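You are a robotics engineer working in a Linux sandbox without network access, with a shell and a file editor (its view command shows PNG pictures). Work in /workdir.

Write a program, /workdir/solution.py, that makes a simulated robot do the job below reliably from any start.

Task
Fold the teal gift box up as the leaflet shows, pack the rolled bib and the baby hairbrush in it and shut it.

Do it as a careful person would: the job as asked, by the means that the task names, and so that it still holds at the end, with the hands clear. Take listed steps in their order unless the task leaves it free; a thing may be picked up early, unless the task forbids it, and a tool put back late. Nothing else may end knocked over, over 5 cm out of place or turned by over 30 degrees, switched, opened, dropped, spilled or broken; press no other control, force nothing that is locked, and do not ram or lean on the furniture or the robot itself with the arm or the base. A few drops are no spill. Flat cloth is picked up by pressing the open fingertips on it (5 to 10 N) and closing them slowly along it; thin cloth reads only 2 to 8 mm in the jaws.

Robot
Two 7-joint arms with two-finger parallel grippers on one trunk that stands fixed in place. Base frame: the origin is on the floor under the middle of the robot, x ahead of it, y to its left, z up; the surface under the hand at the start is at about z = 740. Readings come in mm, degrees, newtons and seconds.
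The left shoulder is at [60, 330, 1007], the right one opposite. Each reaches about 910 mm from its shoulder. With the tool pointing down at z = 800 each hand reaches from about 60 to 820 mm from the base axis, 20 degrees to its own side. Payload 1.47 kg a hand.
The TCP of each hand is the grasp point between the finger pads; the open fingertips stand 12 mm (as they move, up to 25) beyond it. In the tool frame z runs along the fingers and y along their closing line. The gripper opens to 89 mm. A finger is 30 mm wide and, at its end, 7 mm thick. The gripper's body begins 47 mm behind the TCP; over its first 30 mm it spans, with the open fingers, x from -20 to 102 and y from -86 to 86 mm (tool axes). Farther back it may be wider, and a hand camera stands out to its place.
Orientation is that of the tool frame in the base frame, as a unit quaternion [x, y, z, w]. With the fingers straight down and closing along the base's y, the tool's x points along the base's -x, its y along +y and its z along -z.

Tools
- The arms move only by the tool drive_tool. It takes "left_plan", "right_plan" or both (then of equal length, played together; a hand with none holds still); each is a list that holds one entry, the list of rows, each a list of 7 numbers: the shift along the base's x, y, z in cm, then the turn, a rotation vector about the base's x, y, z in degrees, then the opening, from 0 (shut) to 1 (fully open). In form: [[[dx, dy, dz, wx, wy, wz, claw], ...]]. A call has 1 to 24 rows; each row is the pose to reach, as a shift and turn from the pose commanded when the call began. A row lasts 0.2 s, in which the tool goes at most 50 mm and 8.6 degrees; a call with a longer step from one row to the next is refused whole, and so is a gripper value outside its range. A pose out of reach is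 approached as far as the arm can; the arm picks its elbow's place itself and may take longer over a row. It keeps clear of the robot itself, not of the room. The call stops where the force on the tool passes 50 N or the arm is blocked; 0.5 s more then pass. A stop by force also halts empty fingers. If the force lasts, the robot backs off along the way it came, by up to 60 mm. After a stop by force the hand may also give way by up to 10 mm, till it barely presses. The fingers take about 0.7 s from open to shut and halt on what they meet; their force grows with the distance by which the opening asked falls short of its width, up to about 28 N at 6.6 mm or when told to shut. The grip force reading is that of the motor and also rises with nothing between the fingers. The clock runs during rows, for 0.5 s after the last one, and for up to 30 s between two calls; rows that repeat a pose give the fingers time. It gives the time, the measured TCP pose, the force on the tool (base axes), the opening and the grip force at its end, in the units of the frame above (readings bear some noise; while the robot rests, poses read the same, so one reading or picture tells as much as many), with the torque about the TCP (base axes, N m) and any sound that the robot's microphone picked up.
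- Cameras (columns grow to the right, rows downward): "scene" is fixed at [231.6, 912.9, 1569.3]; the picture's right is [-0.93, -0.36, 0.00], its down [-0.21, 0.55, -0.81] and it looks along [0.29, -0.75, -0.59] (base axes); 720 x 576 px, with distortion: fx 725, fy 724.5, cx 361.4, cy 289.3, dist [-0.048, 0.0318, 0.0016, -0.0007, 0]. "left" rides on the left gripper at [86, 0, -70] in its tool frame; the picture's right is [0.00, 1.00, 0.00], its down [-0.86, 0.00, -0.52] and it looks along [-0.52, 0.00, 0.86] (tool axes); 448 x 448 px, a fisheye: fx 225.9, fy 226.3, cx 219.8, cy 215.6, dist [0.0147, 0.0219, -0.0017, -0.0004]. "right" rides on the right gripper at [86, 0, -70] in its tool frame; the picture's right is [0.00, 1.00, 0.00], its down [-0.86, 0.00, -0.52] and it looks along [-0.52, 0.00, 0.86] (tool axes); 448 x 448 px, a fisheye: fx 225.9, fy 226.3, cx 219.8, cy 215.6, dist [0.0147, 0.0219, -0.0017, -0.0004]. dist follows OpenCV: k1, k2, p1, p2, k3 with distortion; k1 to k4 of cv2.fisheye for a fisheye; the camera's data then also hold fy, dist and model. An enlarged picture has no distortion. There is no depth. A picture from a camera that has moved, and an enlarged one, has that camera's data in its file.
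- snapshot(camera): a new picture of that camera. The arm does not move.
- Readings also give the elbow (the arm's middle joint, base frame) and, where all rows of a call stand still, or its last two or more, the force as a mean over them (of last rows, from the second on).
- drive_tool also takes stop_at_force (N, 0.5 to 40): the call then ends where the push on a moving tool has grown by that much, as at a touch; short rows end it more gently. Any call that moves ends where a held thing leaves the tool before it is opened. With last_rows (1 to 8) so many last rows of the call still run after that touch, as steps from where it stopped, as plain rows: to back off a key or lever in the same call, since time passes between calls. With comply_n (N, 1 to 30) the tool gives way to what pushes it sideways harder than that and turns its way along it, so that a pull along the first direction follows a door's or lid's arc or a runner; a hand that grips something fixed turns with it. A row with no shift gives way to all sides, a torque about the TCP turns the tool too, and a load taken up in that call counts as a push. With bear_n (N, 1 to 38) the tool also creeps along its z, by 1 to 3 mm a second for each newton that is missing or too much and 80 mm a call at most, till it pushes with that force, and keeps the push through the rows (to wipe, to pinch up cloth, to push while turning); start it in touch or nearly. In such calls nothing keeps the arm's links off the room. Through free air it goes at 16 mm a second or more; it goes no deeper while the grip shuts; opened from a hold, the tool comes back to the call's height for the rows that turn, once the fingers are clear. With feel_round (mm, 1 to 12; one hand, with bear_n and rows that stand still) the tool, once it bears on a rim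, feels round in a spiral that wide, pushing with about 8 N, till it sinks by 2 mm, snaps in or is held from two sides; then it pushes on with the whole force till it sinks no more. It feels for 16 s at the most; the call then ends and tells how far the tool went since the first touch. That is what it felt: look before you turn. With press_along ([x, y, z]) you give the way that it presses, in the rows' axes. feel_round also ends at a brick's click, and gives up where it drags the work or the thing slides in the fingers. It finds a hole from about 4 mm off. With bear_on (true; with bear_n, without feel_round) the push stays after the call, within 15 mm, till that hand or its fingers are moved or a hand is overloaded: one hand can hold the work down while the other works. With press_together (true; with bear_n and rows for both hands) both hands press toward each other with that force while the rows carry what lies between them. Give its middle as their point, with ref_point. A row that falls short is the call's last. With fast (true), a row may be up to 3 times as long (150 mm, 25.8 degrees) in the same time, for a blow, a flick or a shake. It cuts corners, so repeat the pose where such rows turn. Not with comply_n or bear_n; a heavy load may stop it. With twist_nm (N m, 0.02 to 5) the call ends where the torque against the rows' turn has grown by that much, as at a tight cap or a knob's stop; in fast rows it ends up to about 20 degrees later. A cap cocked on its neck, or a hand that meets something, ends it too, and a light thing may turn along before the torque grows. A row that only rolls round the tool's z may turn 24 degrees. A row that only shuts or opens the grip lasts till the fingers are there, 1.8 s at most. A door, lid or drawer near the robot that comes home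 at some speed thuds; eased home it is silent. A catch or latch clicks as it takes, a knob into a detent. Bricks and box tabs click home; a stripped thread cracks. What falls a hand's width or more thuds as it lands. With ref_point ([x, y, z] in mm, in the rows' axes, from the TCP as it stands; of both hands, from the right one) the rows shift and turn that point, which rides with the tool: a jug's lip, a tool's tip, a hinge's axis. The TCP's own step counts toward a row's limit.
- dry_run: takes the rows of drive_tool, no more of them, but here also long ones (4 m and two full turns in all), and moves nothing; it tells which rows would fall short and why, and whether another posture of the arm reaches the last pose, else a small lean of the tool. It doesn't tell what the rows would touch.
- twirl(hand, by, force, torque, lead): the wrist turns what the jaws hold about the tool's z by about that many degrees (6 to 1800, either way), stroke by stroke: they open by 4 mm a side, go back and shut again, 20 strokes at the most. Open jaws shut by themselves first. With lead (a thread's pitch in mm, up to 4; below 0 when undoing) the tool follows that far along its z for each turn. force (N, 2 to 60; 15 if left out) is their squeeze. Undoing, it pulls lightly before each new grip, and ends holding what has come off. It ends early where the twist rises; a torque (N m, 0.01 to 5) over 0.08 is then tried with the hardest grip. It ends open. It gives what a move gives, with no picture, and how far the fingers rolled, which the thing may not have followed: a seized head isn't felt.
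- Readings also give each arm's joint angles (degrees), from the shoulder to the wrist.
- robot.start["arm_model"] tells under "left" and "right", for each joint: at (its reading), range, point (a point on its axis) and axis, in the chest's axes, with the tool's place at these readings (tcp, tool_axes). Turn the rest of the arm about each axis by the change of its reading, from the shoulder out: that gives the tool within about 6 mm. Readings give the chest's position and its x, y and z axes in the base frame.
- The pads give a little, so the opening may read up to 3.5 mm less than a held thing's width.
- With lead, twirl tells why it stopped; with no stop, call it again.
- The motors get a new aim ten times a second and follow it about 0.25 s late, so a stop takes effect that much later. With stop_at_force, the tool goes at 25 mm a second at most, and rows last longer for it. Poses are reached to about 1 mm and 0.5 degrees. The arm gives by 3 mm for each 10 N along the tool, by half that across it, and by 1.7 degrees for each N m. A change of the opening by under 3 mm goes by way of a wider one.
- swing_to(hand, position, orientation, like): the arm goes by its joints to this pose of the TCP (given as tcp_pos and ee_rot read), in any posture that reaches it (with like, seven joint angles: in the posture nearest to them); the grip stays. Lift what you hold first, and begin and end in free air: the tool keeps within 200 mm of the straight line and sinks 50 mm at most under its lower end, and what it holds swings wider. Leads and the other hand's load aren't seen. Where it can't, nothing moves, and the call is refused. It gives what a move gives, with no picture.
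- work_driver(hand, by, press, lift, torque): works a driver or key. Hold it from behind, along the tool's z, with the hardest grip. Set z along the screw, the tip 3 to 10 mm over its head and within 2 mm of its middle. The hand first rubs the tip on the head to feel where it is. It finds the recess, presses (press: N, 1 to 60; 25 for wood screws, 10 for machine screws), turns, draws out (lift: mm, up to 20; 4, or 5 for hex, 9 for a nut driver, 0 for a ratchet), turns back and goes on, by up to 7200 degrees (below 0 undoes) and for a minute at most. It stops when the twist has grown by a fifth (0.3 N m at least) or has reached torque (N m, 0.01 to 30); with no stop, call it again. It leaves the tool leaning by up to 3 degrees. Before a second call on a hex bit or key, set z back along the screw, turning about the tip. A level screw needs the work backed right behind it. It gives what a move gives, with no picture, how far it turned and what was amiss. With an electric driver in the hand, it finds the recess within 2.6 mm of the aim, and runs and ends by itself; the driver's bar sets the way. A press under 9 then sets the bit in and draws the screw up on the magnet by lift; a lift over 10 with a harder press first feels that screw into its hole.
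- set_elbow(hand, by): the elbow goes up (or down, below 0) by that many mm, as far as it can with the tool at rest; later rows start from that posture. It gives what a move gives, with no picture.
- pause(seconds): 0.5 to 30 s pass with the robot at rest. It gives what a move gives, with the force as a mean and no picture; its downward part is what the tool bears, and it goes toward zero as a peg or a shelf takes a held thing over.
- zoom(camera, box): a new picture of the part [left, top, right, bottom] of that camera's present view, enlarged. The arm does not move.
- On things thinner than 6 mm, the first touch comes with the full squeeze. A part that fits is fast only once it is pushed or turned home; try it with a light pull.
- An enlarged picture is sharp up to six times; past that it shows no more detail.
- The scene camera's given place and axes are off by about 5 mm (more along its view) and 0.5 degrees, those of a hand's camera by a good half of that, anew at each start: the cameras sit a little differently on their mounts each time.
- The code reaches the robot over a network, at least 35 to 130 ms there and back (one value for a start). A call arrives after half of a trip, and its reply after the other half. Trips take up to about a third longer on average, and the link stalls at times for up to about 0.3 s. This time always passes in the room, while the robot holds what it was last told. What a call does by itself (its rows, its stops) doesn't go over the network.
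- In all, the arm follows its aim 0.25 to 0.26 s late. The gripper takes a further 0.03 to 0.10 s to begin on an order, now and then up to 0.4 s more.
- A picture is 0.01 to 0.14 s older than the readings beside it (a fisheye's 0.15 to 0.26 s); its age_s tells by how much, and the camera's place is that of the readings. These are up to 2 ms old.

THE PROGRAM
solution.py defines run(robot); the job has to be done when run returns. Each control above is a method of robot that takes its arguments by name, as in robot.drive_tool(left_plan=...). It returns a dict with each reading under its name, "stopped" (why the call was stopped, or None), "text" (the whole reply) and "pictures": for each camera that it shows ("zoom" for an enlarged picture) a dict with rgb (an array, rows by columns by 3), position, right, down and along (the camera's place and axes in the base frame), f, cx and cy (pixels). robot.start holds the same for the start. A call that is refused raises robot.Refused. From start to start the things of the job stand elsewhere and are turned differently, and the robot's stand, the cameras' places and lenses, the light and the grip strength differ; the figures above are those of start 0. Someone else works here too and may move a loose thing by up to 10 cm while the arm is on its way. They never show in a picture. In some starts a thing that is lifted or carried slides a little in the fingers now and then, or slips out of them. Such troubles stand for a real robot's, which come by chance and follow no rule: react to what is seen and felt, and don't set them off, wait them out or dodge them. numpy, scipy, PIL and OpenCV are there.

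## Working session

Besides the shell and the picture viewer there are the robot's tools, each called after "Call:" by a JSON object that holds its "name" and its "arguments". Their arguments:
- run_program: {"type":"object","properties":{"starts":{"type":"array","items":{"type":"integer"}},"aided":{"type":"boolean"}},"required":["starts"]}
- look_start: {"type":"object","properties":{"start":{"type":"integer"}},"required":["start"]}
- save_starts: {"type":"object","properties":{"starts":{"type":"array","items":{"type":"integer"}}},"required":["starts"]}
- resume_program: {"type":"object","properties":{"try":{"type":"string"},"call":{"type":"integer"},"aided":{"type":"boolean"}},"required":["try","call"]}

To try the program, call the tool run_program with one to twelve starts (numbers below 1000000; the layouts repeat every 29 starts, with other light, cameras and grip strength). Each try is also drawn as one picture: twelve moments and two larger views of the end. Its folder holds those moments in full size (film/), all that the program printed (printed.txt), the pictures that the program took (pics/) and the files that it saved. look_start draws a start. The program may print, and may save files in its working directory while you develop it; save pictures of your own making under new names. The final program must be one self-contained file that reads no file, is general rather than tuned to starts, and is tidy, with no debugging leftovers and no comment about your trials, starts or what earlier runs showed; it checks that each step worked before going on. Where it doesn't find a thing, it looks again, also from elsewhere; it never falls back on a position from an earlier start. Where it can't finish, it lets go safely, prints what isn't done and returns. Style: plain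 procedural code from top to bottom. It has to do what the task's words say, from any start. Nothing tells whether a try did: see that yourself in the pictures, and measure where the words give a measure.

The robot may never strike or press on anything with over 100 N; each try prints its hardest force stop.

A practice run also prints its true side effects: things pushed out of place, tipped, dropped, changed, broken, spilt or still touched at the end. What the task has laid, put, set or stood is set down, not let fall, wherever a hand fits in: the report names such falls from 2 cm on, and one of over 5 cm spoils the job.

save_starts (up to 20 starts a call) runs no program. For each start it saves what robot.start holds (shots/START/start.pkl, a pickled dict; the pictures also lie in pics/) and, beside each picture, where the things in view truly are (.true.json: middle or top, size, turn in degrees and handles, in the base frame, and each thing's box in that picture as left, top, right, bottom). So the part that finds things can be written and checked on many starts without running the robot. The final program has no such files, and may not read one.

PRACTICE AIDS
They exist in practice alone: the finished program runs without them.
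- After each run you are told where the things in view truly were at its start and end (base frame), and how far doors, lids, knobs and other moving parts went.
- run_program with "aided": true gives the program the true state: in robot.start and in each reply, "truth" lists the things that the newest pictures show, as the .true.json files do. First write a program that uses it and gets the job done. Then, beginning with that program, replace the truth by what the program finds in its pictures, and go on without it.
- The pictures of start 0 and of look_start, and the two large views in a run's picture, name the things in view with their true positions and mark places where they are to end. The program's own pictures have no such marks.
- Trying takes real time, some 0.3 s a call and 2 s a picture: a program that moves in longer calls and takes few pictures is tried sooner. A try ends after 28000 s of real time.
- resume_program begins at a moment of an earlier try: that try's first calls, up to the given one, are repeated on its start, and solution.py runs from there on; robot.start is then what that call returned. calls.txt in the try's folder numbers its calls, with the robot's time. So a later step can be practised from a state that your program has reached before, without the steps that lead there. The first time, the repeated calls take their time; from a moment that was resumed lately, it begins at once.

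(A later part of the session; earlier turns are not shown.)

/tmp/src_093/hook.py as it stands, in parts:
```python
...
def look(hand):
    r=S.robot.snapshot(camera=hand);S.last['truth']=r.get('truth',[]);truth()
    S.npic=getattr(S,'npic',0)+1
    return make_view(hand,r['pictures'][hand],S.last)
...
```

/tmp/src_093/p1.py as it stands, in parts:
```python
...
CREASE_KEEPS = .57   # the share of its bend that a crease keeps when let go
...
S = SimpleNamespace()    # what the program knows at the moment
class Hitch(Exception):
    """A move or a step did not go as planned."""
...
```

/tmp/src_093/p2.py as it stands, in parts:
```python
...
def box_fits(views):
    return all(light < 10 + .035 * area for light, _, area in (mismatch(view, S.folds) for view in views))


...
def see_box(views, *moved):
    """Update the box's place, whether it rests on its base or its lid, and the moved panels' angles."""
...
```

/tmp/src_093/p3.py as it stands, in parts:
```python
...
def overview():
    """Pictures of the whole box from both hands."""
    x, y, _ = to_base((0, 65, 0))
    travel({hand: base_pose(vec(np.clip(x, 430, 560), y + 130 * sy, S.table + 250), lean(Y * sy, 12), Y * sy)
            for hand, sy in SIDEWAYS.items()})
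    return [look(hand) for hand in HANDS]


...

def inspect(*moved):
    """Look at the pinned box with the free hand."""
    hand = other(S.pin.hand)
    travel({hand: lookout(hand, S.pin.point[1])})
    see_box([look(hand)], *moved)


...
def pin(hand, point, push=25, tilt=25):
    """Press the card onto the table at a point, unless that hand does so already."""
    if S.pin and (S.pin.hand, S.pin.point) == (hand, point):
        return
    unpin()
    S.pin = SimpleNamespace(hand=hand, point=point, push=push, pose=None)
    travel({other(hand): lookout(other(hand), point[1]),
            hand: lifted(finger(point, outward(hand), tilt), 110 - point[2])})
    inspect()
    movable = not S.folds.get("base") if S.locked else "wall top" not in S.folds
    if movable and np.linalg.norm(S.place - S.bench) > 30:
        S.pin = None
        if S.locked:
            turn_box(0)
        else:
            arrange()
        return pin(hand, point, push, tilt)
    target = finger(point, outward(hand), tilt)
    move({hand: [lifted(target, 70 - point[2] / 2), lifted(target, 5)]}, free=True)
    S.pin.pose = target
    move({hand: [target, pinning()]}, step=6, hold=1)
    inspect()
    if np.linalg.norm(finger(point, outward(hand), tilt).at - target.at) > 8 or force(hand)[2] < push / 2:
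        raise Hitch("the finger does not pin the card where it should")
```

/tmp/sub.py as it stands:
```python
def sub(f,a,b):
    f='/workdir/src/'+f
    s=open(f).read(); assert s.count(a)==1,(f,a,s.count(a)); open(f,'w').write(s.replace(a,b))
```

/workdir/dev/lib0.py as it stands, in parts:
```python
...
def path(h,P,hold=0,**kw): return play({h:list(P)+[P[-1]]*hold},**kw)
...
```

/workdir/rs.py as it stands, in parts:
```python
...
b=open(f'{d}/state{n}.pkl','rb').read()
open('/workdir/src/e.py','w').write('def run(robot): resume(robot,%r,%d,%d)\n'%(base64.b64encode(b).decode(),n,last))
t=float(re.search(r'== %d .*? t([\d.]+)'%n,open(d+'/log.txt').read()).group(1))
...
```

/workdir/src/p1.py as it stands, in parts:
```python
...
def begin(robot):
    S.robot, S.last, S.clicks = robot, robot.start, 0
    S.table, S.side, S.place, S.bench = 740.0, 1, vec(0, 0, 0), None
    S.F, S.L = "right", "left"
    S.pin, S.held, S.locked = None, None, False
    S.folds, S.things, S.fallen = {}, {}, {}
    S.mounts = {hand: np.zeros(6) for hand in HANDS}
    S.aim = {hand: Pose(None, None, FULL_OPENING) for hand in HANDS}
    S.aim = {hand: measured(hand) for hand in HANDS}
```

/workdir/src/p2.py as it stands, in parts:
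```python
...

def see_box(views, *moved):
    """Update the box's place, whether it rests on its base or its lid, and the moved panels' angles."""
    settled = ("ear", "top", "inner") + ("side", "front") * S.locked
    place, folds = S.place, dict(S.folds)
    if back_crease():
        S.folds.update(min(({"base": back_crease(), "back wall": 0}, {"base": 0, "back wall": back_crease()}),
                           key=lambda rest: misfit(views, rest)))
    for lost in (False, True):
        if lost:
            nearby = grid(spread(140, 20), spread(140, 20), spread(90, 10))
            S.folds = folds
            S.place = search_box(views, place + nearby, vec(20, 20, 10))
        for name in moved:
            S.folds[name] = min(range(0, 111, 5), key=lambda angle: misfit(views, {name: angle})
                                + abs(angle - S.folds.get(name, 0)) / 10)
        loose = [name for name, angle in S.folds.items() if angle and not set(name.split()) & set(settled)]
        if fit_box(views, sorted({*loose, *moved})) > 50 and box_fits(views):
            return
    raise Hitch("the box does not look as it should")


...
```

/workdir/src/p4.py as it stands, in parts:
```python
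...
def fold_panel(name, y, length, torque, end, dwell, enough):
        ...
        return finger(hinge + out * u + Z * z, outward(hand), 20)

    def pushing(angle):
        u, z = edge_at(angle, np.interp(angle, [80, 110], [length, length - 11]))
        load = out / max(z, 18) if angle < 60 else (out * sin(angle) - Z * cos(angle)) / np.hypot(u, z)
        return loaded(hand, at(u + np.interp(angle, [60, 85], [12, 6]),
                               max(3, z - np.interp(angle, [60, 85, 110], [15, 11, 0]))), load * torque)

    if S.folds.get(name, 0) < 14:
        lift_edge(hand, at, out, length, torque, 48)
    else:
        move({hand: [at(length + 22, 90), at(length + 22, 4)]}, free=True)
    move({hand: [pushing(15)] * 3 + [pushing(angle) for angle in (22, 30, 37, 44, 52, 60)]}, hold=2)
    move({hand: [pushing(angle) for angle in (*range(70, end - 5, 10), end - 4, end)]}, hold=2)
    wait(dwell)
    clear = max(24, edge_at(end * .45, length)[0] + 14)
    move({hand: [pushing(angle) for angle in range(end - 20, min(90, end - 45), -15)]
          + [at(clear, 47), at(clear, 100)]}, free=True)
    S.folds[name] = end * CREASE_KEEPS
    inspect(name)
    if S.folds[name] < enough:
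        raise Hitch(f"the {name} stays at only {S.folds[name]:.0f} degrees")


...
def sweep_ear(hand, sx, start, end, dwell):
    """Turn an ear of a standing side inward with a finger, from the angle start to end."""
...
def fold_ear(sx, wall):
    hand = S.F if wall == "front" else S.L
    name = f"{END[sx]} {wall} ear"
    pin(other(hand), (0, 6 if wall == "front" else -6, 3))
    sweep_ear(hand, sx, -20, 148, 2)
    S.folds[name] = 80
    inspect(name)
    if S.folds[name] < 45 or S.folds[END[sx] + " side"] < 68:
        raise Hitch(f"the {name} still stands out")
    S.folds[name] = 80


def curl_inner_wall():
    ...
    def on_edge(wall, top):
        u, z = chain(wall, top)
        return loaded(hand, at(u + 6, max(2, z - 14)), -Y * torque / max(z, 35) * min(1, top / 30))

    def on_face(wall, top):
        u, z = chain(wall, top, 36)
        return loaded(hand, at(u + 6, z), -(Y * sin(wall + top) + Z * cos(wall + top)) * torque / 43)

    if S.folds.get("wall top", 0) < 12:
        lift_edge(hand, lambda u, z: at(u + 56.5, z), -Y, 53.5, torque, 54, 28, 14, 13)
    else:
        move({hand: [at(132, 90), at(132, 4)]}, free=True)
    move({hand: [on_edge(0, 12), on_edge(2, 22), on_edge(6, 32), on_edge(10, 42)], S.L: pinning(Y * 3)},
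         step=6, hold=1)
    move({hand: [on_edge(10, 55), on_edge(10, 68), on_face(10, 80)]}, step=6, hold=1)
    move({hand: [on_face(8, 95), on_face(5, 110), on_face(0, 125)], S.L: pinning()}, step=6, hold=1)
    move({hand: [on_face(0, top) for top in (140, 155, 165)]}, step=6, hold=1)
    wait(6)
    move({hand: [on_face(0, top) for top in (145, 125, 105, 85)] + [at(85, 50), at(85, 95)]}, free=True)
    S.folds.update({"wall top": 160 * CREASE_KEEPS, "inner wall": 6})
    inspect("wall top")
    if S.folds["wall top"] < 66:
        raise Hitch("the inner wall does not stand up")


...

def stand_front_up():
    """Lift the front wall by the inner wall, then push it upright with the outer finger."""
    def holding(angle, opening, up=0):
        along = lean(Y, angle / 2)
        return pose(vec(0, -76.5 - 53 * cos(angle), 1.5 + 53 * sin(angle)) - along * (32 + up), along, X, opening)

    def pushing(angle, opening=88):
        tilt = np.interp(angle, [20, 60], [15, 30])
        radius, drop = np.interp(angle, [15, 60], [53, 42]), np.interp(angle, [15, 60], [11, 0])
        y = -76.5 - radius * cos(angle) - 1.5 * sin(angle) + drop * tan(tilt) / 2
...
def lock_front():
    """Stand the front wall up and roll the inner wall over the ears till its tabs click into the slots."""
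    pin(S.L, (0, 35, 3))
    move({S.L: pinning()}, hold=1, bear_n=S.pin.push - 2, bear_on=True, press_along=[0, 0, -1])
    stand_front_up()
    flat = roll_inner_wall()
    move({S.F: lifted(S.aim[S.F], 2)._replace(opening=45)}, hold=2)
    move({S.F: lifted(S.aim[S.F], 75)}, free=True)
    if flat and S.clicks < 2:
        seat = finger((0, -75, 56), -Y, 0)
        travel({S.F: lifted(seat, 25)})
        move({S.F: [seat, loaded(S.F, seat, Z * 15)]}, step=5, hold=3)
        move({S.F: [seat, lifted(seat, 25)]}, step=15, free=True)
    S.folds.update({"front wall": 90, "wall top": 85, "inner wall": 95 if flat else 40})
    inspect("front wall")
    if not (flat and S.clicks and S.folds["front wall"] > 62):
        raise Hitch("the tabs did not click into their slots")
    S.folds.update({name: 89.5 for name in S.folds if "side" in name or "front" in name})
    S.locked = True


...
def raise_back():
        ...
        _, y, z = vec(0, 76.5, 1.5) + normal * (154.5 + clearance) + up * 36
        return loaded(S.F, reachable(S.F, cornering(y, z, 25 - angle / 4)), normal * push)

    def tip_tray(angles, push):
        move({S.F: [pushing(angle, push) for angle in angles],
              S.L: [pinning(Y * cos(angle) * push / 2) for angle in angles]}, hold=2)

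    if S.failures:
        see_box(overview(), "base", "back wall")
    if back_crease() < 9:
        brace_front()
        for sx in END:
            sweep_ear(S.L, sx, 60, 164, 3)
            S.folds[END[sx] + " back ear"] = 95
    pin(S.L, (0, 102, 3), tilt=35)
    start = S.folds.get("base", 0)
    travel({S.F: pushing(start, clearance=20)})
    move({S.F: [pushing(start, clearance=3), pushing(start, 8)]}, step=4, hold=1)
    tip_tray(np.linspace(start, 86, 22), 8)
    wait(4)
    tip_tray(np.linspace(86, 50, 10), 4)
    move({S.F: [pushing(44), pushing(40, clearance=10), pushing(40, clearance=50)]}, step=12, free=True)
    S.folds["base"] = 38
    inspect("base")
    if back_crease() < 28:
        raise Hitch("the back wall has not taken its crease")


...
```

```bash
cd /workdir; python3 - <<'E'
import sys; sys.path.insert(0,'/tmp')
from sub import sub
def s(a,b):
    for f in ('p1.py','p2.py','p3.py','p4.py'):
        if a in open('/workdir/src/'+f).read(): return sub(f,a,b)
    raise SystemExit('missing '+a)
s('''    S.folds, S.things, S.fallen = {}, {}, {}
''','''    S.folds, S.things, S.fallen = {}, {}, {}
    S.moved = []   # the panels that have been worked on since the box was last seen
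''')
s('def see_box(views, *moved):','def see_box(views):')
s('        for name in moved:\n','        for name in S.moved:\n')
s('''sorted({*loose, *moved})) > 50 and box_fits(views):
''','''sorted({*loose, *S.moved})) > 50 and box_fits(views):
            S.moved = []
''')
s('def inspect(*moved):','def inspect():')
s('see_box([look(hand)], *moved)','see_box([look(hand)])')
s('''    if S.folds.get(name, 0) < 14:
''','''    S.moved = [name]
    if S.folds.get(name, 0) < 14:
''')
s('''    S.folds[name] = end * CREASE_KEEPS
    inspect(name)''','''    S.folds[name] = end * CREASE_KEEPS
    inspect()''')
s('''    sweep_ear(hand, sx, -20, 148, 2)
    S.folds[name] = 80
    inspect(name)''','''    S.moved = [name]
    sweep_ear(hand, sx, -20, 148, 2)
    S.folds[name] = 80
    inspect()''')
s('''    if S.folds.get("wall top", 0) < 12:
''','''    S.moved = ["wall top"]
    if S.folds.get("wall top", 0) < 12:
''')
s('inspect("wall top")','inspect()')
s('''    stand_front_up()
    flat =''','''    S.moved = ["front wall"]
    stand_front_up()
    flat =''')
s('inspect("front wall")','inspect()')
s('''        see_box(overview(), "base", "back wall")''','''        S.moved = ["base", "back wall"]
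        see_box(overview())''')
s('''    S.folds["base"] = 38
    inspect("base")''','''    S.folds["base"], S.moved = 38, ["base"]
    inspect()''')
E
grep -n "inspect(\|see_box(" src/p[0-9].py | grep -v "inspect()" | cut -c1-120
sed -i 's/    if not hasattr(S,.fallen.): S.fallen={}/&\n    S.moved=[]/' src/hook.py
python3 rs.py 093_start3 2 15
cat > dev/faults.py <<'E'
FAULTS=[('fold_panel',9,6),('sweep_ear',9,9),('curl_inner_wall',3,3),('stand_front_up',8,7),('tip_tray',9,14),('fold_panel',9,9),('skip',0,0),('fold_panel',9,7)]
_mv=move
def move(targets,**k):
    f=sys._getframe(1).f_code.co_name
    n=max(1 if isinstance(p,Pose) else len(p) for p in targets.values())
    if FAULTS and FAULTS[0][0]=='skip' and S.moved==['near wing']: FAULTS.pop(0)
    if FAULTS and f==FAULTS[0][0] and n>=FAULTS[0][1] and not (f=='curl_inner_wall' and n>3):
        m=FAULTS.pop(0)[2]
        _mv({h:p if isinstance(p,Pose) else p[:m] for h,p in targets.items()},**k)
        raise Hitch('INJECTED %s %d'%(f,m))
    return _mv(targets,**k)
E
cat dev/faults.py >> src/e.py; ./b.sh
```

```text
src/p2.py:376:def see_box(views):
src/p3.py:279:    see_box([look(hand) for hand in HANDS])
src/p3.py:299:        see_box(views)
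src/p3.py:325:    see_box([look(hand)])
src/p4.py:271:        see_box(overview())
src/p4.py:299:    see_box(overview())
src/p4.py:312:    see_box(overview())
src/p4.py:334:    see_box(overview())
src/p4.py:349:    see_box(overview())
src/p4.py:357:        see_box(views)
src/p4.py:440:        see_box([look(hand) for hand in HANDS])
08:24:37
093_start3
22.5
12 22.5 s drive_tool
13 22.6 s snapshot
14 22.6 s snapshot
08:24:37
```

```bash
cd /workdir; ls; wc -l src/p*.py; ls runs | tail -5
```

```text
__pycache__
b.sh
cu.sh
dev
dl.sh
dt.sh
fp.sh
lg.sh
pics
pv.sh
rs.py
runs
shots
solution.py
src
start0
tk.sh
tmp
vb.sh
  279 src/p1.py
  459 src/p2.py
  361 src/p3.py
  522 src/p4.py
 1621 total
093_start3
093_start4
093_start5
093_start7
094_start2
```

```bash
cd /workdir; cat src/p1.py src/p2.py
```

```text
"""Fold the teal gift box, pack the rolled bib and the baby hairbrush in it and shut it.

Lengths are in mm, angles in degrees, forces in N. Most places are given in the box's
frame: its origin is on the table under the middle of the base, x points away from the
robot and y toward the lid. S.F is the hand at the front wall's end of the blank and S.L
the hand at the lid's end. One hand pins the card to the table while the other folds.
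"""
import re
from collections import namedtuple
from types import SimpleNamespace

import cv2
import numpy as np
from scipy.optimize import least_squares
from scipy.spatial.transform import Rotation

HANDS = ("left", "right")
SIDEWAYS = {"left": 1, "right": -1}
X, Y, Z = np.eye(3)
FULL_OPENING = 88.6
REACH = 712          # from the shoulder to the spot under the wrist
WRIST = 271          # from the fingertips to the wrist
HOVER = 110          # the hand's height for a look at a thing
CARRY = 68           # a carried thing's height, just over the box's walls
SURE = .75           # the agreement with a picture from which a thing counts as found
LIKELY = .7          # the same for a thing that has fallen
CREASE_KEEPS = .57   # the share of its bend that a crease keeps when let go
GRIPS = {"bib": (0, 47), "brush": (-18, 16)}   # where along its length a thing is held, its width there
JOINT_GIVE = np.array([.83, .83, .87, 1.25, 1.2, 1.2, 1.2]) * 1e-6   # rad per N mm

Pose = namedtuple("Pose", "at turn opening")
S = SimpleNamespace()    # what the program knows at the moment


class Hitch(Exception):
    """A move or a step did not go as planned."""


def sin(a):
    return np.sin(np.radians(a))


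def cos(a):
    return np.cos(np.radians(a))


def tan(a):
    return np.tan(np.radians(a))


def vec(*a):
    return np.array(a, float)


def unit(v):
    return v / np.linalg.norm(v, axis=-1, keepdims=True)


# ---------------------------------------------------------------- frames and poses

def box_axes(place):
    """The box frame's axes as columns, for a place (x, y, heading)."""
    c, s = cos(place[2]), sin(place[2])
    return np.array([[c, -s * S.side, 0], [s, c * S.side, 0], [0, 0, 1]])


def to_base(p, place=None):
    place = S.place if place is None else place
    return np.asarray(p, float) @ box_axes(place).T + (place[0], place[1], S.table)


def to_box(p, place=None):
    place = S.place if place is None else place
    return (np.asarray(p, float) - (place[0], place[1], S.table)) @ box_axes(place)


def finger_length(opening):
    """How far the fingertips stand beyond the TCP."""
    return np.sqrt(55 ** 2 - (opening / 2 - 8.6) ** 2) - 30


def base_pose(tip, along, camera, opening=0):
    """Fingertips at tip, pointing along, the camera toward camera; all in the base frame."""
    z = unit(vec(*along))
    x = unit(camera - z * (camera @ z))
    turn = Rotation.from_matrix(np.column_stack([x, np.cross(z, x), z]))
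    return Pose(tip - z * finger_length(opening), turn, opening)


def pose(tip, along, camera, opening=0):
    """As base_pose, in the box frame."""
    axes = box_axes(S.place)
    return base_pose(to_base(tip), axes @ along, axes @ camera, opening)


def lifted(target, height):
    return target._replace(at=target.at + Z * height)


def lean(toward, angle):
    """The fingers' direction when the hand leans from upright toward a side."""
    return -Z * cos(angle) - toward * sin(angle)


def finger(p, toward, angle=25):
    """Shut fingers over p, leaning to the camera's side, their lowest corner at p's height."""
    return pose(vec(*p) + Z * 14 * sin(angle), lean(toward, angle), toward)


def cornering(y, z, tilt=15):
    """The front hand's shut fingers, leaning to its side, their corner that faces the lid at y, z."""
    return pose(vec(0, y, z) - (Y * cos(tilt) + Z * sin(tilt)) * 15, lean(-Y, tilt), -Y)


def outward(hand):
    """The box frame's direction toward this hand's own side."""
    return Y if hand == S.L else -Y


def other(hand):
    return HANDS[hand == "left"]


def shoulder(hand):
    chest = np.array(S.robot.start["chest axes"]).T
    return S.robot.start["chest position"] + chest @ S.robot.start["arm_model"][hand]["point"][0]


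def reach_short(hand, wrists):
    """By how much the spots under the wrist lie out of the arm's reach."""
    return np.linalg.norm((wrists - shoulder(hand))[..., :2], axis=-1) - REACH


def reachable(hand, target):
    """The pose, leaning toward the shoulder as far as it has to for the arm to reach it."""
    for _ in range(20):
        arm = target.at - target.turn.apply(Z * (WRIST - 25)) - shoulder(hand)
        if np.linalg.norm(arm) < REACH + 3:
            break
        target = target._replace(turn=Rotation.from_rotvec(unit(np.cross(arm, Z)) * .035) * target.turn)
    return target


def measured(hand):
    return Pose(vec(*S.last[hand + "_tcp_pos"]), Rotation.from_quat(S.last[hand + "_ee_rot"]),
                S.aim[hand].opening)


def width(hand):
    return S.last[hand + "_grip_width"]


def fingertip(hand):
    now = measured(hand)
    return to_box(now.at + now.turn.apply(Z * finger_length(min(width(hand), FULL_OPENING))))


def force(hand):
    return vec(*S.last[hand + "_force"]) @ box_axes(S.place)


def pins(hand):
    return bool(S.pin and S.pin.pose and S.pin.hand == hand)


def bears(hand):
    return hand + "_still pressing with" in S.last


def loaded(hand, target, load):
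    """The pose to ask for so that the yielding arm stands at target with load on its fingertips."""
    model = S.robot.start["arm_model"][hand]
    turn, shift, points, axes = np.eye(3), np.zeros(3), [], []
    changes = np.radians(np.subtract(S.last[hand + "_joint angles"], model["at"]))
    for axis, point, change in zip(np.array(model["axis"]), np.array(model["point"]), changes):
        points.append(turn @ point + shift)
        axes.append(turn @ axis)
        step = Rotation.from_rotvec(unit(axis) * change).as_matrix()
        shift = shift + turn @ (point - step @ point)
        turn = turn @ step
    z = turn @ model["tool_axes"][2]
    jacobian = np.cross(axes, turn @ model["tcp"] + shift + 24 * z - points).T
    give = jacobian * JOINT_GIVE @ jacobian.T + .18 * np.eye(3) + .09 * np.outer(z, z)
    return target._replace(at=target.at - give @ box_axes(S.place) @ load)


# ---------------------------------------------------------------- moving

def rows_through(start, targets, step, turn_step):
    rows = []
    for end in targets:
        turn = (end.turn * start.turn.inv()).as_rotvec()
        count = int(max(1, np.ceil(np.linalg.norm(end.at - start.at) / step - 1e-6),
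                        np.ceil(np.degrees(np.linalg.norm(turn)) / turn_step - 1e-6)))
        steps = list(range(1, count + 1))
        if (start.at - end.at)[2] / count > 20 and end.at[2] < S.table + 50:   # ease down to the table
            steps[-1:] = count - .45, count - .15, count
        rows += [Pose(start.at + (end.at - start.at) * t, Rotation.from_rotvec(turn * t) * start.turn,
                      end.opening) for t in np.divide(steps, count)]
        start = end
    return rows


def drive(rows, options):
    """One call of drive_tool; gives the number of rows done."""
    plans = {}
    for hand, poses in rows.items():
        aim = S.aim[hand]
        plans[hand + "_plan"] = [[[*map(float, (p.at - aim.at) / 10),
                                   *map(float, (p.turn * aim.turn.inv()).as_rotvec(degrees=True)),
                                   float(min(1, p.opening / FULL_OPENING))] for p in poses]]
    S.last = S.robot.drive_tool(**plans, **options)
    S.clicks += S.last["text"].count("click")
    short = re.findall(r"(left|right) hand out of reach.*?row (\d+).*?short by ([\d.]+) mm and ([\d.]+)",
                       S.last["text"])
    ended = re.findall(r"stopped in row (\d+)", S.last["text"]) + [s[1] for s in short]
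    done = min([len(p) for p in rows.values()] + [max(1, int(n)) for n in ended])
    for hand, poses in rows.items():
        S.aim[hand] = poses[done - 1]
    for hand, _, shift, turn in short:
        S.aim[hand] = loaded(hand, measured(hand), force(hand))
    if S.last["stopped"]:
        S.aim.update({hand: measured(hand) for hand in HANDS if not bears(hand)})
    if any(float(shift) > 5 or float(turn) > 3 for _, _, shift, turn in short):
        raise Hitch("an arm could not reach")
    return done


def move(targets, step=45, turn_step=8, hold=0, free=False, **options):
    """Take the hands through their poses together. free: they end in the air, so that the
    measured poses can stand in for the asked ones. Gives True if stop_at_force ended it.
    A stop makes both hands give way; after a harmless one both take up their work again."""
    paths = {hand: [path] if isinstance(path, Pose) else path for hand, path in targets.items()}
    rows = {hand: rows_through(S.aim[hand], paths.get(hand, [S.aim[hand]]), step, turn_step)
            for hand in HANDS}
    driven, stops = list(paths), 0
    while rows["left"]:
        count = max(map(len, rows.values())) + hold
        rows, hold = {hand: r + r[-1:] * (count - len(r)) for hand, r in rows.items()}, 0
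        done = drive({hand: rows[hand][:24] for hand in driven}, options)
        stop = S.last["stopped"]
        if stop:
            lost_touch = "left the tool" in stop
            if "stop_at_force" in options and not lost_touch:
                return True
            if S.held or not lost_touch or stops == 4:
                raise Hitch("a hand was " + stop)
            driven = [hand for hand in HANDS if hand in paths or not bears(hand)]
            done, stops = done - 1, stops + 1
        rows = {hand: rows_through(S.aim[hand], r[done:], 48, 8.4) for hand, r in rows.items()}
    if free:
        S.aim.update({hand: measured(hand) for hand in paths if not pins(hand)})
    return False


def swing(hand, target, posture):
    S.last = S.robot.swing_to(hand=hand, position=[float(v) for v in target.at],
                              orientation=[float(v) for v in target.turn.as_quat()],
                              like=[float(v) for v in posture])
    S.aim[hand] = measured(hand)
    if S.last["stopped"]:
        raise Hitch("a swing was stopped: " + S.last["stopped"])


def wait(seconds):
    S.last = S.robot.pause(seconds=seconds)
    S.clicks += S.last["text"].count("click")


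def begin(robot):
    S.robot, S.last, S.clicks = robot, robot.start, 0
    S.table, S.side, S.place, S.bench = 740.0, 1, vec(0, 0, 0), None
    S.F, S.L = "right", "left"
    S.pin, S.held, S.locked = None, None, False
    S.folds, S.things, S.fallen = {}, {}, {}
    S.moved = []   # the panels that have been worked on since the box was last seen
    S.mounts = {hand: np.zeros(6) for hand in HANDS}
    S.aim = {hand: Pose(None, None, FULL_OPENING) for hand in HANDS}
    S.aim = {hand: measured(hand) for hand in HANDS}


# ---------------------------------------------------------------- the shapes of the things

END = {-1: "near", 1: "far"}
Panel = namedtuple("Panel", "parent hinge outward outline")


def blank_panels():
    """The flat blank: each panel's parent, a point of its hinge, its direction and its outline.
    The box rocks on the hinge between base and back wall, so their angles count from the table."""
    def whole(*half):
        return list(half) + [(-x, y) for x, y in half[::-1]]

    panels = {
        "base": Panel(None, (0, 76.5), -Y, whole((96.5, -76.5), (96.5, 76.5))),
        "front wall": Panel("base", (0, -76.5), -Y, whole((98, -76.5), (98, -129.5))),
        "wall top": Panel("front wall", (0, -129.5), -Y, whole((96, -129.5), (96, -136.5))),
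        "inner wall": Panel("wall top", (0, -136.5), -Y, whole((94, -136.5), (91, -186.5))),
        "back wall": Panel(None, (0, 76.5), Y, whole((97, 76.5), (97, 129.5))),
        "lid": Panel("back wall", (0, 129.5), Y, whole((92, 129.5), (92, 272.5))),
        "flap": Panel("lid", (0, 272.5), Y, whole((87, 272.5), (76, 317.5)))}
    for sx, end in END.items():
        def half(*outline, sy=1):
            return [(sx * x, sy * y) for x, y in outline]

        ear = (99, 73.4), (147.5, 73.4), (147.5, 112), (138, 133), (99, 133)
        panels[end + " side"] = Panel("base", (sx * 96.5, 0), sx * X,
                                      half((96.5, -73.5), (149.5, -73.5), (149.5, 73.5), (96.5, 73.5)))
        panels[end + " front ear"] = Panel(end + " side", (0, -73.4), -Y, half(*ear, sy=-1))
        panels[end + " back ear"] = Panel(end + " side", (0, 73.4), Y, half(*ear))
        panels[end + " tab"] = Panel("inner wall", (0, -186.5), -Y,
                                     half((36, -180), (70, -180), (70, -189.5), (36, -189.5)))
        panels[end + " wing"] = Panel("lid", (sx * 92, 0), sx * X, half(
            (92, 135), (108, 141), (120, 154), (131, 171), (137, 187), (137, 249), (92, 265)))
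    return panels


PANELS = blank_panels()

# Areas on the table as oblongs: (half length along x, lowest y, highest y).
BLANK_AREA = [(150, -133, 133), (137, 0, 260), (96, -190, 318)]
WORK_AREA = BLANK_AREA + [(186, -30, 30), (172, 190, 240), (28, -216, 348)]
BOX_AREA = [(98, -78, 78)]
THING_AREA = [(68, -23, 23)]


def folded(folds):
    """Each panel's mid-plane corners and normal in the box frame, for the hinge angles in folds."""
    motions, faces = {None: (np.eye(3), np.zeros(3))}, {}
    for name, panel in PANELS.items():
        turn, shift = motions[panel.parent]
        if folds.get(name):
            hinge = vec(*panel.hinge, 1.5)
            fold = Rotation.from_rotvec(np.cross(panel.outward, Z) * np.radians(folds[name])).as_matrix()
            turn, shift = turn @ fold, shift + turn @ (hinge - fold @ hinge)
        motions[name] = turn, shift
        faces[name] = np.array([(*p, 1.5) for p in panel.outline]) @ turn.T + shift, turn[:, 2]
    return faces


def grid(*ranges):
    return np.stack(np.meshgrid(*ranges, indexing="ij"), -1).reshape(-1, len(ranges)).astype(float)


def spread(reach, step):
    return np.arange(-round(reach / step), round(reach / step) + 1) * step


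def panel_points(folds):
    """Points spread evenly over all panels."""
    points = []
    for corners, _ in folded(folds).values():
        a, b, c, d = corners[[0, len(corners) // 2 - 1, -2, -1]]
        counts = np.round(np.linalg.norm([b - a, d - a], axis=1) / 22)
        shares = grid(*[(np.arange(n) + .5) / n for n in counts])
        points += [(a + (b - a) * u) * (1 - v) + (d + (c - d) * u) * v for u, v in shares]
    return np.array(points)


def rim(half_length, half_width, z, x=0, squareness=1):
    """Points round an oval, or with a small squareness a rounded oblong."""
    a = np.arange(5, 360, 10)
    u, v = (np.sign(f(a)) * abs(f(a)) ** squareness for f in (cos, sin))
    return np.column_stack([x + half_length * u, half_width * v, z + 0 * a])


# What the pictures show at points on and round each thing: (points, colour, weight).
# Their x is the long axis; the brush's points toward its head.
LOOKS = {
    "bib": [(grid([-58, -48, -38, -30, 30, 38, 48, 58], [-15, 0, 15], [17]), "yellow", 2),
< truncated lines 371-452 >
...t in np.linspace(0, 1, 10)])


def make_view(hand, picture, readings):
    """A picture with its camera and, for each colour, a map: 1 for it, -1 against it, 0 unknown."""
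    view = SimpleNamespace(hand=hand, eye=vec(*picture["position"]), dist=picture["dist"],
                           axes=np.array([picture[k] for k in ("right", "down", "along")], float),
                           focal=vec(picture["f"], picture["fy"]), centre=vec(picture["cx"], picture["cy"]))
    rgb = cv2.GaussianBlur(picture["rgb"].astype(np.float32), (0, 0), .7)
    height = len(rgb)
    grey_body = np.median(rgb[int(.84 * height):int(.95 * height), int(.3 * height):int(.7 * height)], (0, 1))
    r, g, b = (rgb * grey_body.mean() / grey_body).transpose(2, 0, 1)
    rays = pixel_rays(view, np.indices(r.shape)[::-1].transpose(1, 2, 0).astype(float))
    clear = clear_pixels(view, rays, arm_balls(other(hand), readings))
    teal = ramp((g - r) / (g + r + 30), .08, .18) * ramp((g - b) / (g + b + 30), -.14, -.08)
    light, warmth = rgb.mean(2), (r - b) / (r + b + 20)
    lightest = clear & (light >= np.percentile(light[clear], 90))
    light_share = light / np.median(light[lightest])
    warm = ramp(warmth - np.clip(np.median(warmth[lightest]), .02, .08), .05, .1) * ramp(light_share, .15, .25)
    yellow = warm * ramp((g - b) / (abs(r - b) + 10), .58, .68)
    bright = ramp(light_share, .42, .56) * (1 - teal) * (1 - warm)
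    _, patches, sizes, _ = cv2.connectedComponentsWithStats((bright > .05).astype(np.uint8))
    ground = bright * (sizes[patches, cv2.CC_STAT_AREA] > 1500)   # without the print on the lid
    contrast = np.hypot(*np.gradient(np.log(b + 40)))
    busy = cv2.GaussianBlur(contrast, (0, 0), 1.2)
    tufts = ramp(busy, .005, .014) * ramp(light_share, .25, .4) * (1 - warm) * (1 - teal)
    maps = {"teal": teal - ground, "yellow": 2 * yellow - warm - bright - teal,
            "wood": warm - 2 * yellow - bright - teal, "tufts": 2 * tufts - 1, "head": 2 * (warm + tufts) - 1,
            "bare": 2 * (bright * ramp(busy, .03, .012) + teal + yellow) - 1,
            "plain": bright + teal - warm, "warm": warm, "clear": 1,
            "beige": ramp((3 * r - 2 * b) / np.median((3 * r - 2 * b)[lightest]), .5, 1),
            "contrast": contrast}
    view.maps = {name: (image * clear).astype(np.float32) for name, image in maps.items()}
    view.outline = pixel_rays(view, outline_pixels((g + b) / 2 - r, teal * clear, ground * clear))
    known = np.zeros_like(clear)
    known[::3, ::3] = abs(view.maps["teal"][::3, ::3]) > .8
    view.rays, view.is_teal = rays[known], view.maps["teal"][known] > 0
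    return view


def outline_pixels(signal, teal, bright):
    """Where teal meets something light, to a fraction of a pixel."""
    block = np.ones((7, 7), np.uint8)
    high, low = cv2.dilate(signal, block), cv2.erode(signal, block)
    inside = (signal > (high + low) / 2).astype(np.uint8)
    border = inside > cv2.erode(inside, cv2.getStructuringElement(cv2.MORPH_CROSS, (3, 3)))
    for shown in (teal, bright):
        border &= cv2.dilate((shown > .9).astype(np.uint8), block[:5, :5]) > 0
    slope = np.stack(np.gradient(signal)[::-1], -1)[border]
    shift = ((high + low) / 2 - signal)[border, None] * slope / ((slope ** 2).sum(1, keepdims=True) + 1e-6)
    return (np.argwhere(border)[:, ::-1] + shift)[np.linalg.norm(shift, axis=1) < 1.5]


def look(hand):
    return make_view(hand, S.robot.snapshot(camera=hand)["pictures"][hand], S.last)


def top_view(view, name, xs, ys, z=0):
    """One of the view's maps laid out on the table: a row for each x, a column for each y."""
    return read_at(view, view.maps[name], grid(xs, ys, [S.table + z]).reshape(len(xs), len(ys), 3))


# ---------------------------------------------------------------- finding things

def placed(points, places, side):
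    """Points of a thing's own frame in the base frame, a row for each place (x, y, heading)."""
    c, s = cos(places[:, 2:]), sin(places[:, 2:])
    x, y, z = np.transpose(points) * vec(1, side, 1)[:, None]
    return np.stack([places[:, :1] + c * x - s * y, places[:, 1:2] + s * x + c * y, S.table + z + 0 * c], -1)


def agreement(views, looks, places, put):
    """For each place, how well the pictures show the thing there, from -1 to 1.
    put(points, places, view) takes the thing's points to the base frame."""
    if len(places) > 20000:
        return np.concatenate([agreement(views, looks, part, put) for part in np.array_split(places, 2)])
    total = sum(weight * read_at(view, view.maps[colour], put(points, places, view)).mean(1)
                for points, colour, weight in looks for view in views)
    return total / len(views) / sum(weight for _, _, weight in looks)


def best_place(views, looks, places, step, put):
    """The best of the places, refined on finer and finer grids, and its agreement."""
    for kept, share in ((50, .33), (20, .16), (1, .1), (1, .05)):
        best = places[np.argsort(-agreement(views, looks, places, put))[:kept], None]
        places = (best + grid(*[spread(1 if kept > 1 else 2, 1)] * 3) * step * share).reshape(-1, 3)
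    scores = agreement(views, looks, places, put)
    return places[scores >= scores.max() - .003].mean(0), scores.max()


def underside(rest, x):
    """The point under a thing at x along it, in its own frame, for its slope and height."""
    slope, height = rest
    return vec(x * cos(slope), 0, x * sin(slope) + 71 * abs(sin(slope)) + height)


def find_thing(name, views, near, rest):
    """The best place for the bib or the brush, and how well the views show it there.
    rest: how it rests if it has fallen, else None."""
    def put(points, places, view):
        if not rest:
            return placed(points, places, 1)
        middle, ahead = (placed([underside(rest, x) + Z * 15], places, 1) for x in (0, 1))
        across = unit(np.cross(ahead - middle, middle - view.eye))
        return middle + points[:, :1] * (ahead - middle) + points[:, 1:2] * across

    xs, ys = np.arange(250, 1050, 4), np.arange(-700, 700, 4)
    warm = np.max([top_view(view, "warm", xs, ys, underside(rest or FLAT, 0)[2] + 10) for view in views], 0)
    seeds = grid(xs[::3], ys[::3])[cv2.dilate(warm, np.ones((5, 5)))[::3, ::3].ravel() > .7]
    if near is not None:
        seeds = seeds[np.linalg.norm(seeds - near[:2], axis=1) < 170]
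    if rest:
        seeds = seeds[np.linalg.norm(seeds[:, None] - S.clutter[:, :2], axis=2).min(1, initial=99) > 30]
    if not len(seeds):
        return None, 0
    places = np.array([(*seed, heading) for seed in seeds for heading in range(0, 360, 12)])
    return best_place(views, (FALLEN_LOOKS if rest else LOOKS)[name], places, vec(12, 12, 12), put)


def see_thing(name, views, near=None):
    """Note where a thing is; False if no view shows it."""
    known = S.fallen.get(name)
    for rest in (None, FLAT) if known == FLAT else (known,):
        place, score = max((find_thing(name, [view], near, rest) for view in views), key=lambda found: found[1])
        if score > (LIKELY if rest else SURE):
            S.things[name] = place
            return True
    return False


def see_fallen(name, views):
    """Views from two sides tell how a thing rests that has fallen by the box."""
    found = {rest: find_thing(name, views, S.things[name], rest) for rest in RESTS}
    rest = max(RESTS, key=lambda rest: found[rest][1] - .04 * (rest != FLAT))
    S.fallen[name] = FLAT
    if found[rest][1] > LIKELY:
        S.fallen[name], S.things[name] = rest, found[rest][0]


def beyond_outline(view, rays, place, faces, mount=None):
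    """How far rays of the camera pass outside the box's outline, in pixels."""
    eye, axes = camera(view, mount)
    eye = to_box(eye, place)
    corners = np.array([np.resize(c, (8, 3)) if len(c) == 4 else np.r_[c, c[[0] * (8 - len(c))]]
                        for c, _ in faces.values()]) - eye
    normals = np.array([normal for _, normal in faces.values()])[:, None]
    corners -= 1.5 * normals * np.sign((corners * normals).sum(2, keepdims=True))
    planes = np.cross(corners, np.roll(corners, -1, 1))
    planes = np.where(planes.any(2, keepdims=True), planes, planes[:, :1])
    planes = -unit(planes) * np.sign((planes * corners.mean(1, keepdims=True)).sum(2, keepdims=True))
    middles = unit(corners.mean(1))
    spans = np.arccos((unit(corners) * middles[:, None]).sum(2).min(1, keepdims=True))
    rays = (rays @ axes @ box_axes(place)).T
    past_corners = (np.cos(spans) - middles @ rays) / np.sin(spans)
    return np.maximum((planes @ rays).max(1), past_corners).min(0) * view.focal[0]


def fit_box(views, loose=(), calibrate=False):
    """Refine the box's place, the angles of the loose panels and, on request, the cameras'
    mounts, so that its outline matches the pictures. Gives the number of pixels that match."""
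    first = np.r_[S.place, [S.folds.get(name, 0) for name in loose], [-.5] * len(views)]
    doubt = np.r_[30, 30, 10, [6] * len(loose), [.3] * len(views)]
    if calibrate:
        first, doubt = np.r_[first, np.zeros(12)], np.r_[doubt, [3, 3, 3, .3, .3, .3] * 2]

    def unpack(p):
        mounts = dict(zip(HANDS, p[-12:].reshape(2, 6))) if calibrate else S.mounts
        return p[:3], {**S.folds, **dict(zip(loose, p[3:]))}, mounts

    def misses(p, rays):
        place, folds, mounts = unpack(p)
        faces = folded(folds)
        return [beyond_outline(view, r, place, faces, mounts[view.hand]) - bloom
                for view, r, bloom in zip(views, rays, p[3 + len(loose):])]

    p = first
    for reach in (8, 4, 2, 1.2):
        near = [view.outline[abs(miss) < reach][::2]
                for view, miss in zip(views, misses(p, [view.outline for view in views]))]
        p = least_squares(lambda q: np.r_[np.concatenate(misses(q, near)) / reach, (q - first) / doubt],
                          p, x_scale=doubt, loss="soft_l1", max_nfev=6).x
    S.place, S.folds, S.mounts = unpack(p)
    return sum(2 * len(rays) for rays in near)


def mismatch(view, folds):
    """Counts of pixels: light ones inside the box's outline, teal ones outside it, and all inside."""
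    beyond = beyond_outline(view, view.rays, S.place, folded(folds))
    return ramp(-beyond[~view.is_teal], 1, 3).sum(), ramp(beyond[view.is_teal], 0, 2).sum(), np.sum(beyond < 0)


def misfit(views, changes):
    return sum(sum(mismatch(view, {**S.folds, **changes})[:2]) for view in views)


def box_fits(views):
    return all(light < 10 + .035 * area for light, _, area in (mismatch(view, S.folds) for view in views))


def back_crease():
    return S.folds.get("base", 0) + S.folds.get("back wall", 0)


def see_box(views):
    """Update the box's place, whether it rests on its base or its lid, and the moved panels' angles."""
    settled = ("ear", "top", "inner") + ("side", "front") * S.locked
    place, folds = S.place, dict(S.folds)
    if back_crease():
        S.folds.update(min(({"base": back_crease(), "back wall": 0}, {"base": 0, "back wall": back_crease()}),
                           key=lambda rest: misfit(views, rest)))
    for lost in (False, True):
        if lost:
            nearby = grid(spread(140, 20), spread(140, 20), spread(90, 10))
            S.folds = folds
            S.place = search_box(views, place + nearby, vec(20, 20, 10))
        for name in S.moved:
            S.folds[name] = min(range(0, 111, 5), key=lambda angle: misfit(views, {name: angle})
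                                + abs(angle - S.folds.get(name, 0)) / 10)
        loose = [name for name, angle in S.folds.items() if angle and not set(name.split()) & set(settled)]
        if fit_box(views, sorted({*loose, *S.moved})) > 50 and box_fits(views):
            S.moved = []
            return
    raise Hitch("the box does not look as it should")


def search_box(views, places, step):
    looks = [(panel_points(S.folds), "teal", 1)]
    return best_place(views, looks, places, step, lambda points, at, _: placed(points, at, S.side))[0]


def find_blank(views):
    """Find the flat blank anywhere on the table and name the hands after its ends."""
    xs, ys = np.arange(200, 1000, 8), np.arange(-600, 600, 8)
    teal = sum(top_view(view, "teal", xs, ys) for view in views)
    middle = grid(xs, ys)[np.argmax(cv2.blur(np.clip(teal, -1, 1), (25, 25)))]
    places = grid(middle[0] + spread(150, 25), middle[1] + spread(200, 25), np.arange(0, 360, 10))
    S.side, S.folds = 1, {}
    S.place = search_box(views, places, vec(25, 25, 10))
    if cos(S.place[2]) < 0:
        S.side, S.place[2] = -1, S.place[2] - 180
    S.place[2] = (S.place[2] + 180) % 360 - 180
    S.F, S.L = HANDS[::-S.side]


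def find_edge(views):
    """The table's near edge as (x at y = 0, slope)."""
    ys = S.place[1] + spread(300, 10)
    lines = grid(np.arange(230, S.place[0]), spread(.1, .005))
    points = np.stack(np.broadcast_arrays(lines[:, :1] + lines[:, 1:] * ys, ys, S.table), -1)
    steps = 0
    for view in views:
        outer, inner = ({name: read_at(view, view.maps[name], points + X * by)
                         for name in ("beige", "teal", "clear")} for by in (-3, 3))
        seen = np.minimum(outer["clear"], inner["clear"]) * (np.maximum(outer["teal"], inner["teal"]) < .2)
        steps = steps + ((inner["beige"] - outer["beige"]) * (seen > .99)).sum(1)
    return lines[np.argmax(steps)]


def find_clutter(views):
    """Points of the table where two views show something else than the blank and the things."""
    xs, ys = np.arange(230, 1000, 5), np.arange(-650, 650, 5)
    points = grid(xs, ys, [S.table])
    marks = np.array([cv2.dilate(top_view(view, "contrast", xs, ys), np.ones((3, 3))) > .05 for view in views])
    plain = np.array([top_view(view, "plain", xs, ys) > .9 for view in views]) & ~marks
    marked = (marks.sum(0) >= 2) & (marks.sum(0) > plain.sum(0))
    marked |= np.all([np.maximum(top_view(view, "beige", xs, ys), top_view(view, "teal", xs, ys)) < .3
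                      for view in views], 0)
    marked = cv2.morphologyEx(marked.astype(np.uint8), cv2.MORPH_OPEN, np.ones((2, 2))) > 0
    marked[1::2] = marked[:, 1::2] = False
    points = points[marked.ravel()]
    keep = (past_edge(points) > 20) & (gap(points, S.place[None], BLANK_AREA)[0] > 20)
    for place in S.things.values():
        keep &= gap(points, place[None], THING_AREA)[0] > 25
    return points[keep]


def past_edge(points):
    """How far points of the base frame lie beyond the table's near edge."""
    return points[..., 0] - S.edge[0] - S.edge[1] * points[..., 1]


def gap(points, places, area):
    """How far the points lie outside an area of oblongs, a row for each place of that area."""
    c, s = cos(places[:, 2:]), sin(places[:, 2:])
    dx, dy = points[:, 0] - places[:, :1], points[:, 1] - places[:, 1:2]
    x, y = abs(c * dx + s * dy), (c * dy - s * dx) * S.side
    return np.min([np.maximum(x - half, np.maximum(low - y, y - high)) for half, low, high in area], 0)
```

Call:
{"name": "resume_program", "arguments": {"try": "093_start3", "call": 14, "aided": true}}

```text
start 3: the program ran to its end; ended at 639 s after 331 calls; force stops 0; side effects: none; picture: runs/095_start3/film.png
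truly, at the start (base frame, mm): teal gift box middle [564.0, 55.0, 741.0], turned 178.0 degrees; rolled bib middle [492.0, 309.0, 753.0], turned 27.0 degrees; teal gift box inside top [564.0, 54.0, 743.0], turned 178.0 degrees; baby hairbrush middle [577.0, -348.0, 752.0], turned 0.0 degrees; teal gift box right lid wing middle [445.0, -145.0, 741.0], turned to 0.0 degrees (shut 90.0, open 0.0); teal gift box right back ear middle [438.0, -43.0, 741.0], turned to 0.0 degrees (shut 90.0, open 0.0); teal gift box lid middle [557.0, -146.0, 741.0], turned to 0.0 degrees (shut 90.0, open 0.0); teal gift box back wall middle [561.0, -48.0, 741.0], turned to -0.0 degrees (shut 90.0, open 0.0); teal gift box lid flap middle [553.0, -239.0, 741.0], turned to 0.0 degrees (shut 90.0, open 0.0); teal gift box right front ear middle [445.0, 162.0, 741.0], turned to -0.0 degrees (shut 90.0, open 0.0); teal gift box right side middle [441.0, 60.0, 741.0], turned to 0.0 degrees (shut 90.0, open 0.0); teal gift box front wall middle [568.0, 159.0, 741.0], turned to -0.0 degrees (shut 90.0, open 0.0); teal gift box wall top middle [569.0, 188.0, 741.0], turned to -0.0 degrees (shut 90.0, open 0.0); teal gift box left lid wing middle [669.0, -153.0, 741.0], turned to 0.0 degrees (shut 90.0, open 0.0); teal gift box inner wall middle [571.0, 218.0, 741.0], turned to -0.0 degrees (shut 90.0, open 0.0); teal gift box left back ear middle [684.0, -52.0, 741.0], turned to 0.0 degrees (shut 90.0, open 0.0)
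truly, at the end (base frame, mm): teal gift box middle [567.0, 63.0, 741.0], turned 180.0 degrees; rolled bib middle [492.0, 309.0, 753.0], turned 27.0 degrees; teal gift box inside top [567.0, 62.0, 743.0], turned 180.0 degrees; baby hairbrush middle [577.0, -348.0, 752.0], turned 0.0 degrees; teal gift box lid flap middle [566.0, -175.0, 874.0], turned to 57.9 degrees (shut 90.0, open 0.0); teal gift box lid middle [566.0, -116.0, 812.0], turned to 0.0 degrees (shut 90.0, open 0.0); teal gift box right lid wing middle [474.0, -107.0, 830.0], turned to 89.9 degrees (shut 90.0, open 0.0); teal gift box left lid wing middle [657.0, -108.0, 830.0], turned to 94.3 degrees (shut 90.0, open 0.0); teal gift box wall top middle [568.0, 137.0, 795.0], turned to 85.2 degrees (shut 90.0, open 0.0); teal gift box inner wall middle [568.0, 133.0, 769.0], turned to 94.0 degrees (shut 90.0, open 0.0); teal gift box front wall middle [568.0, 140.0, 768.0], turned to 89.5 degrees (shut 90.0, open 0.0); teal gift box left front ear middle [636.0, 136.0, 769.0], turned to 89.6 degrees (shut 90.0, open 0.0); teal gift box right side middle [470.0, 64.0, 768.0], turned to 88.9 degrees (shut 90.0, open 0.0); teal gift box left side middle [664.0, 63.0, 768.0], turned to 88.9 degrees (shut 90.0, open 0.0); teal gift box back wall middle [567.0, -35.0, 756.0], turned to 34.2 degrees (shut 90.0, open 0.0); teal gift box right back ear middle [499.0, -8.0, 769.0], turned to 93.2 degrees (shut 90.0, open 0.0)
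truly, parts that move: teal gift box right lid wing turns from 90 (shut) to 0 (open) degrees: 0 at the start, 0 to 160.5 on the way, 89.9 at the end; teal gift box right back ear turns from 90 (shut) to 0 (open) degrees: 0 at the start, -18.4 to 164.3 on the way, 93.2 at the end; teal gift box lid turns from 90 (shut) to 0 (open) degrees: 0 at the start, -0.7 to 1.5 on the way, 0 at the end; teal gift box back wall turns from 90 (shut) to 0 (open) degrees: -0 at the start, -0.4 to 86.7 on the way, 34.2 at the end; teal gift box lid flap turns from 90 (shut) to 0 (open) degrees: 0 at the start, 0 to 104 on the way, 57.9 at the end; teal gift box right front ear turns from 90 (shut) to 0 (open) degrees: -0 at the start, -18.4 to 143.9 on the way, 89.6 at the end; teal gift box right side turns from 90 (shut) to 0 (open) degrees: 0 at the start, 0 to 142.9 on the way, 88.9 at the end; teal gift box front wall turns from 90 (shut) to 0 (open) degrees: -0 at the start, -0 to 90.5 on the way, 89.5 at the end
```

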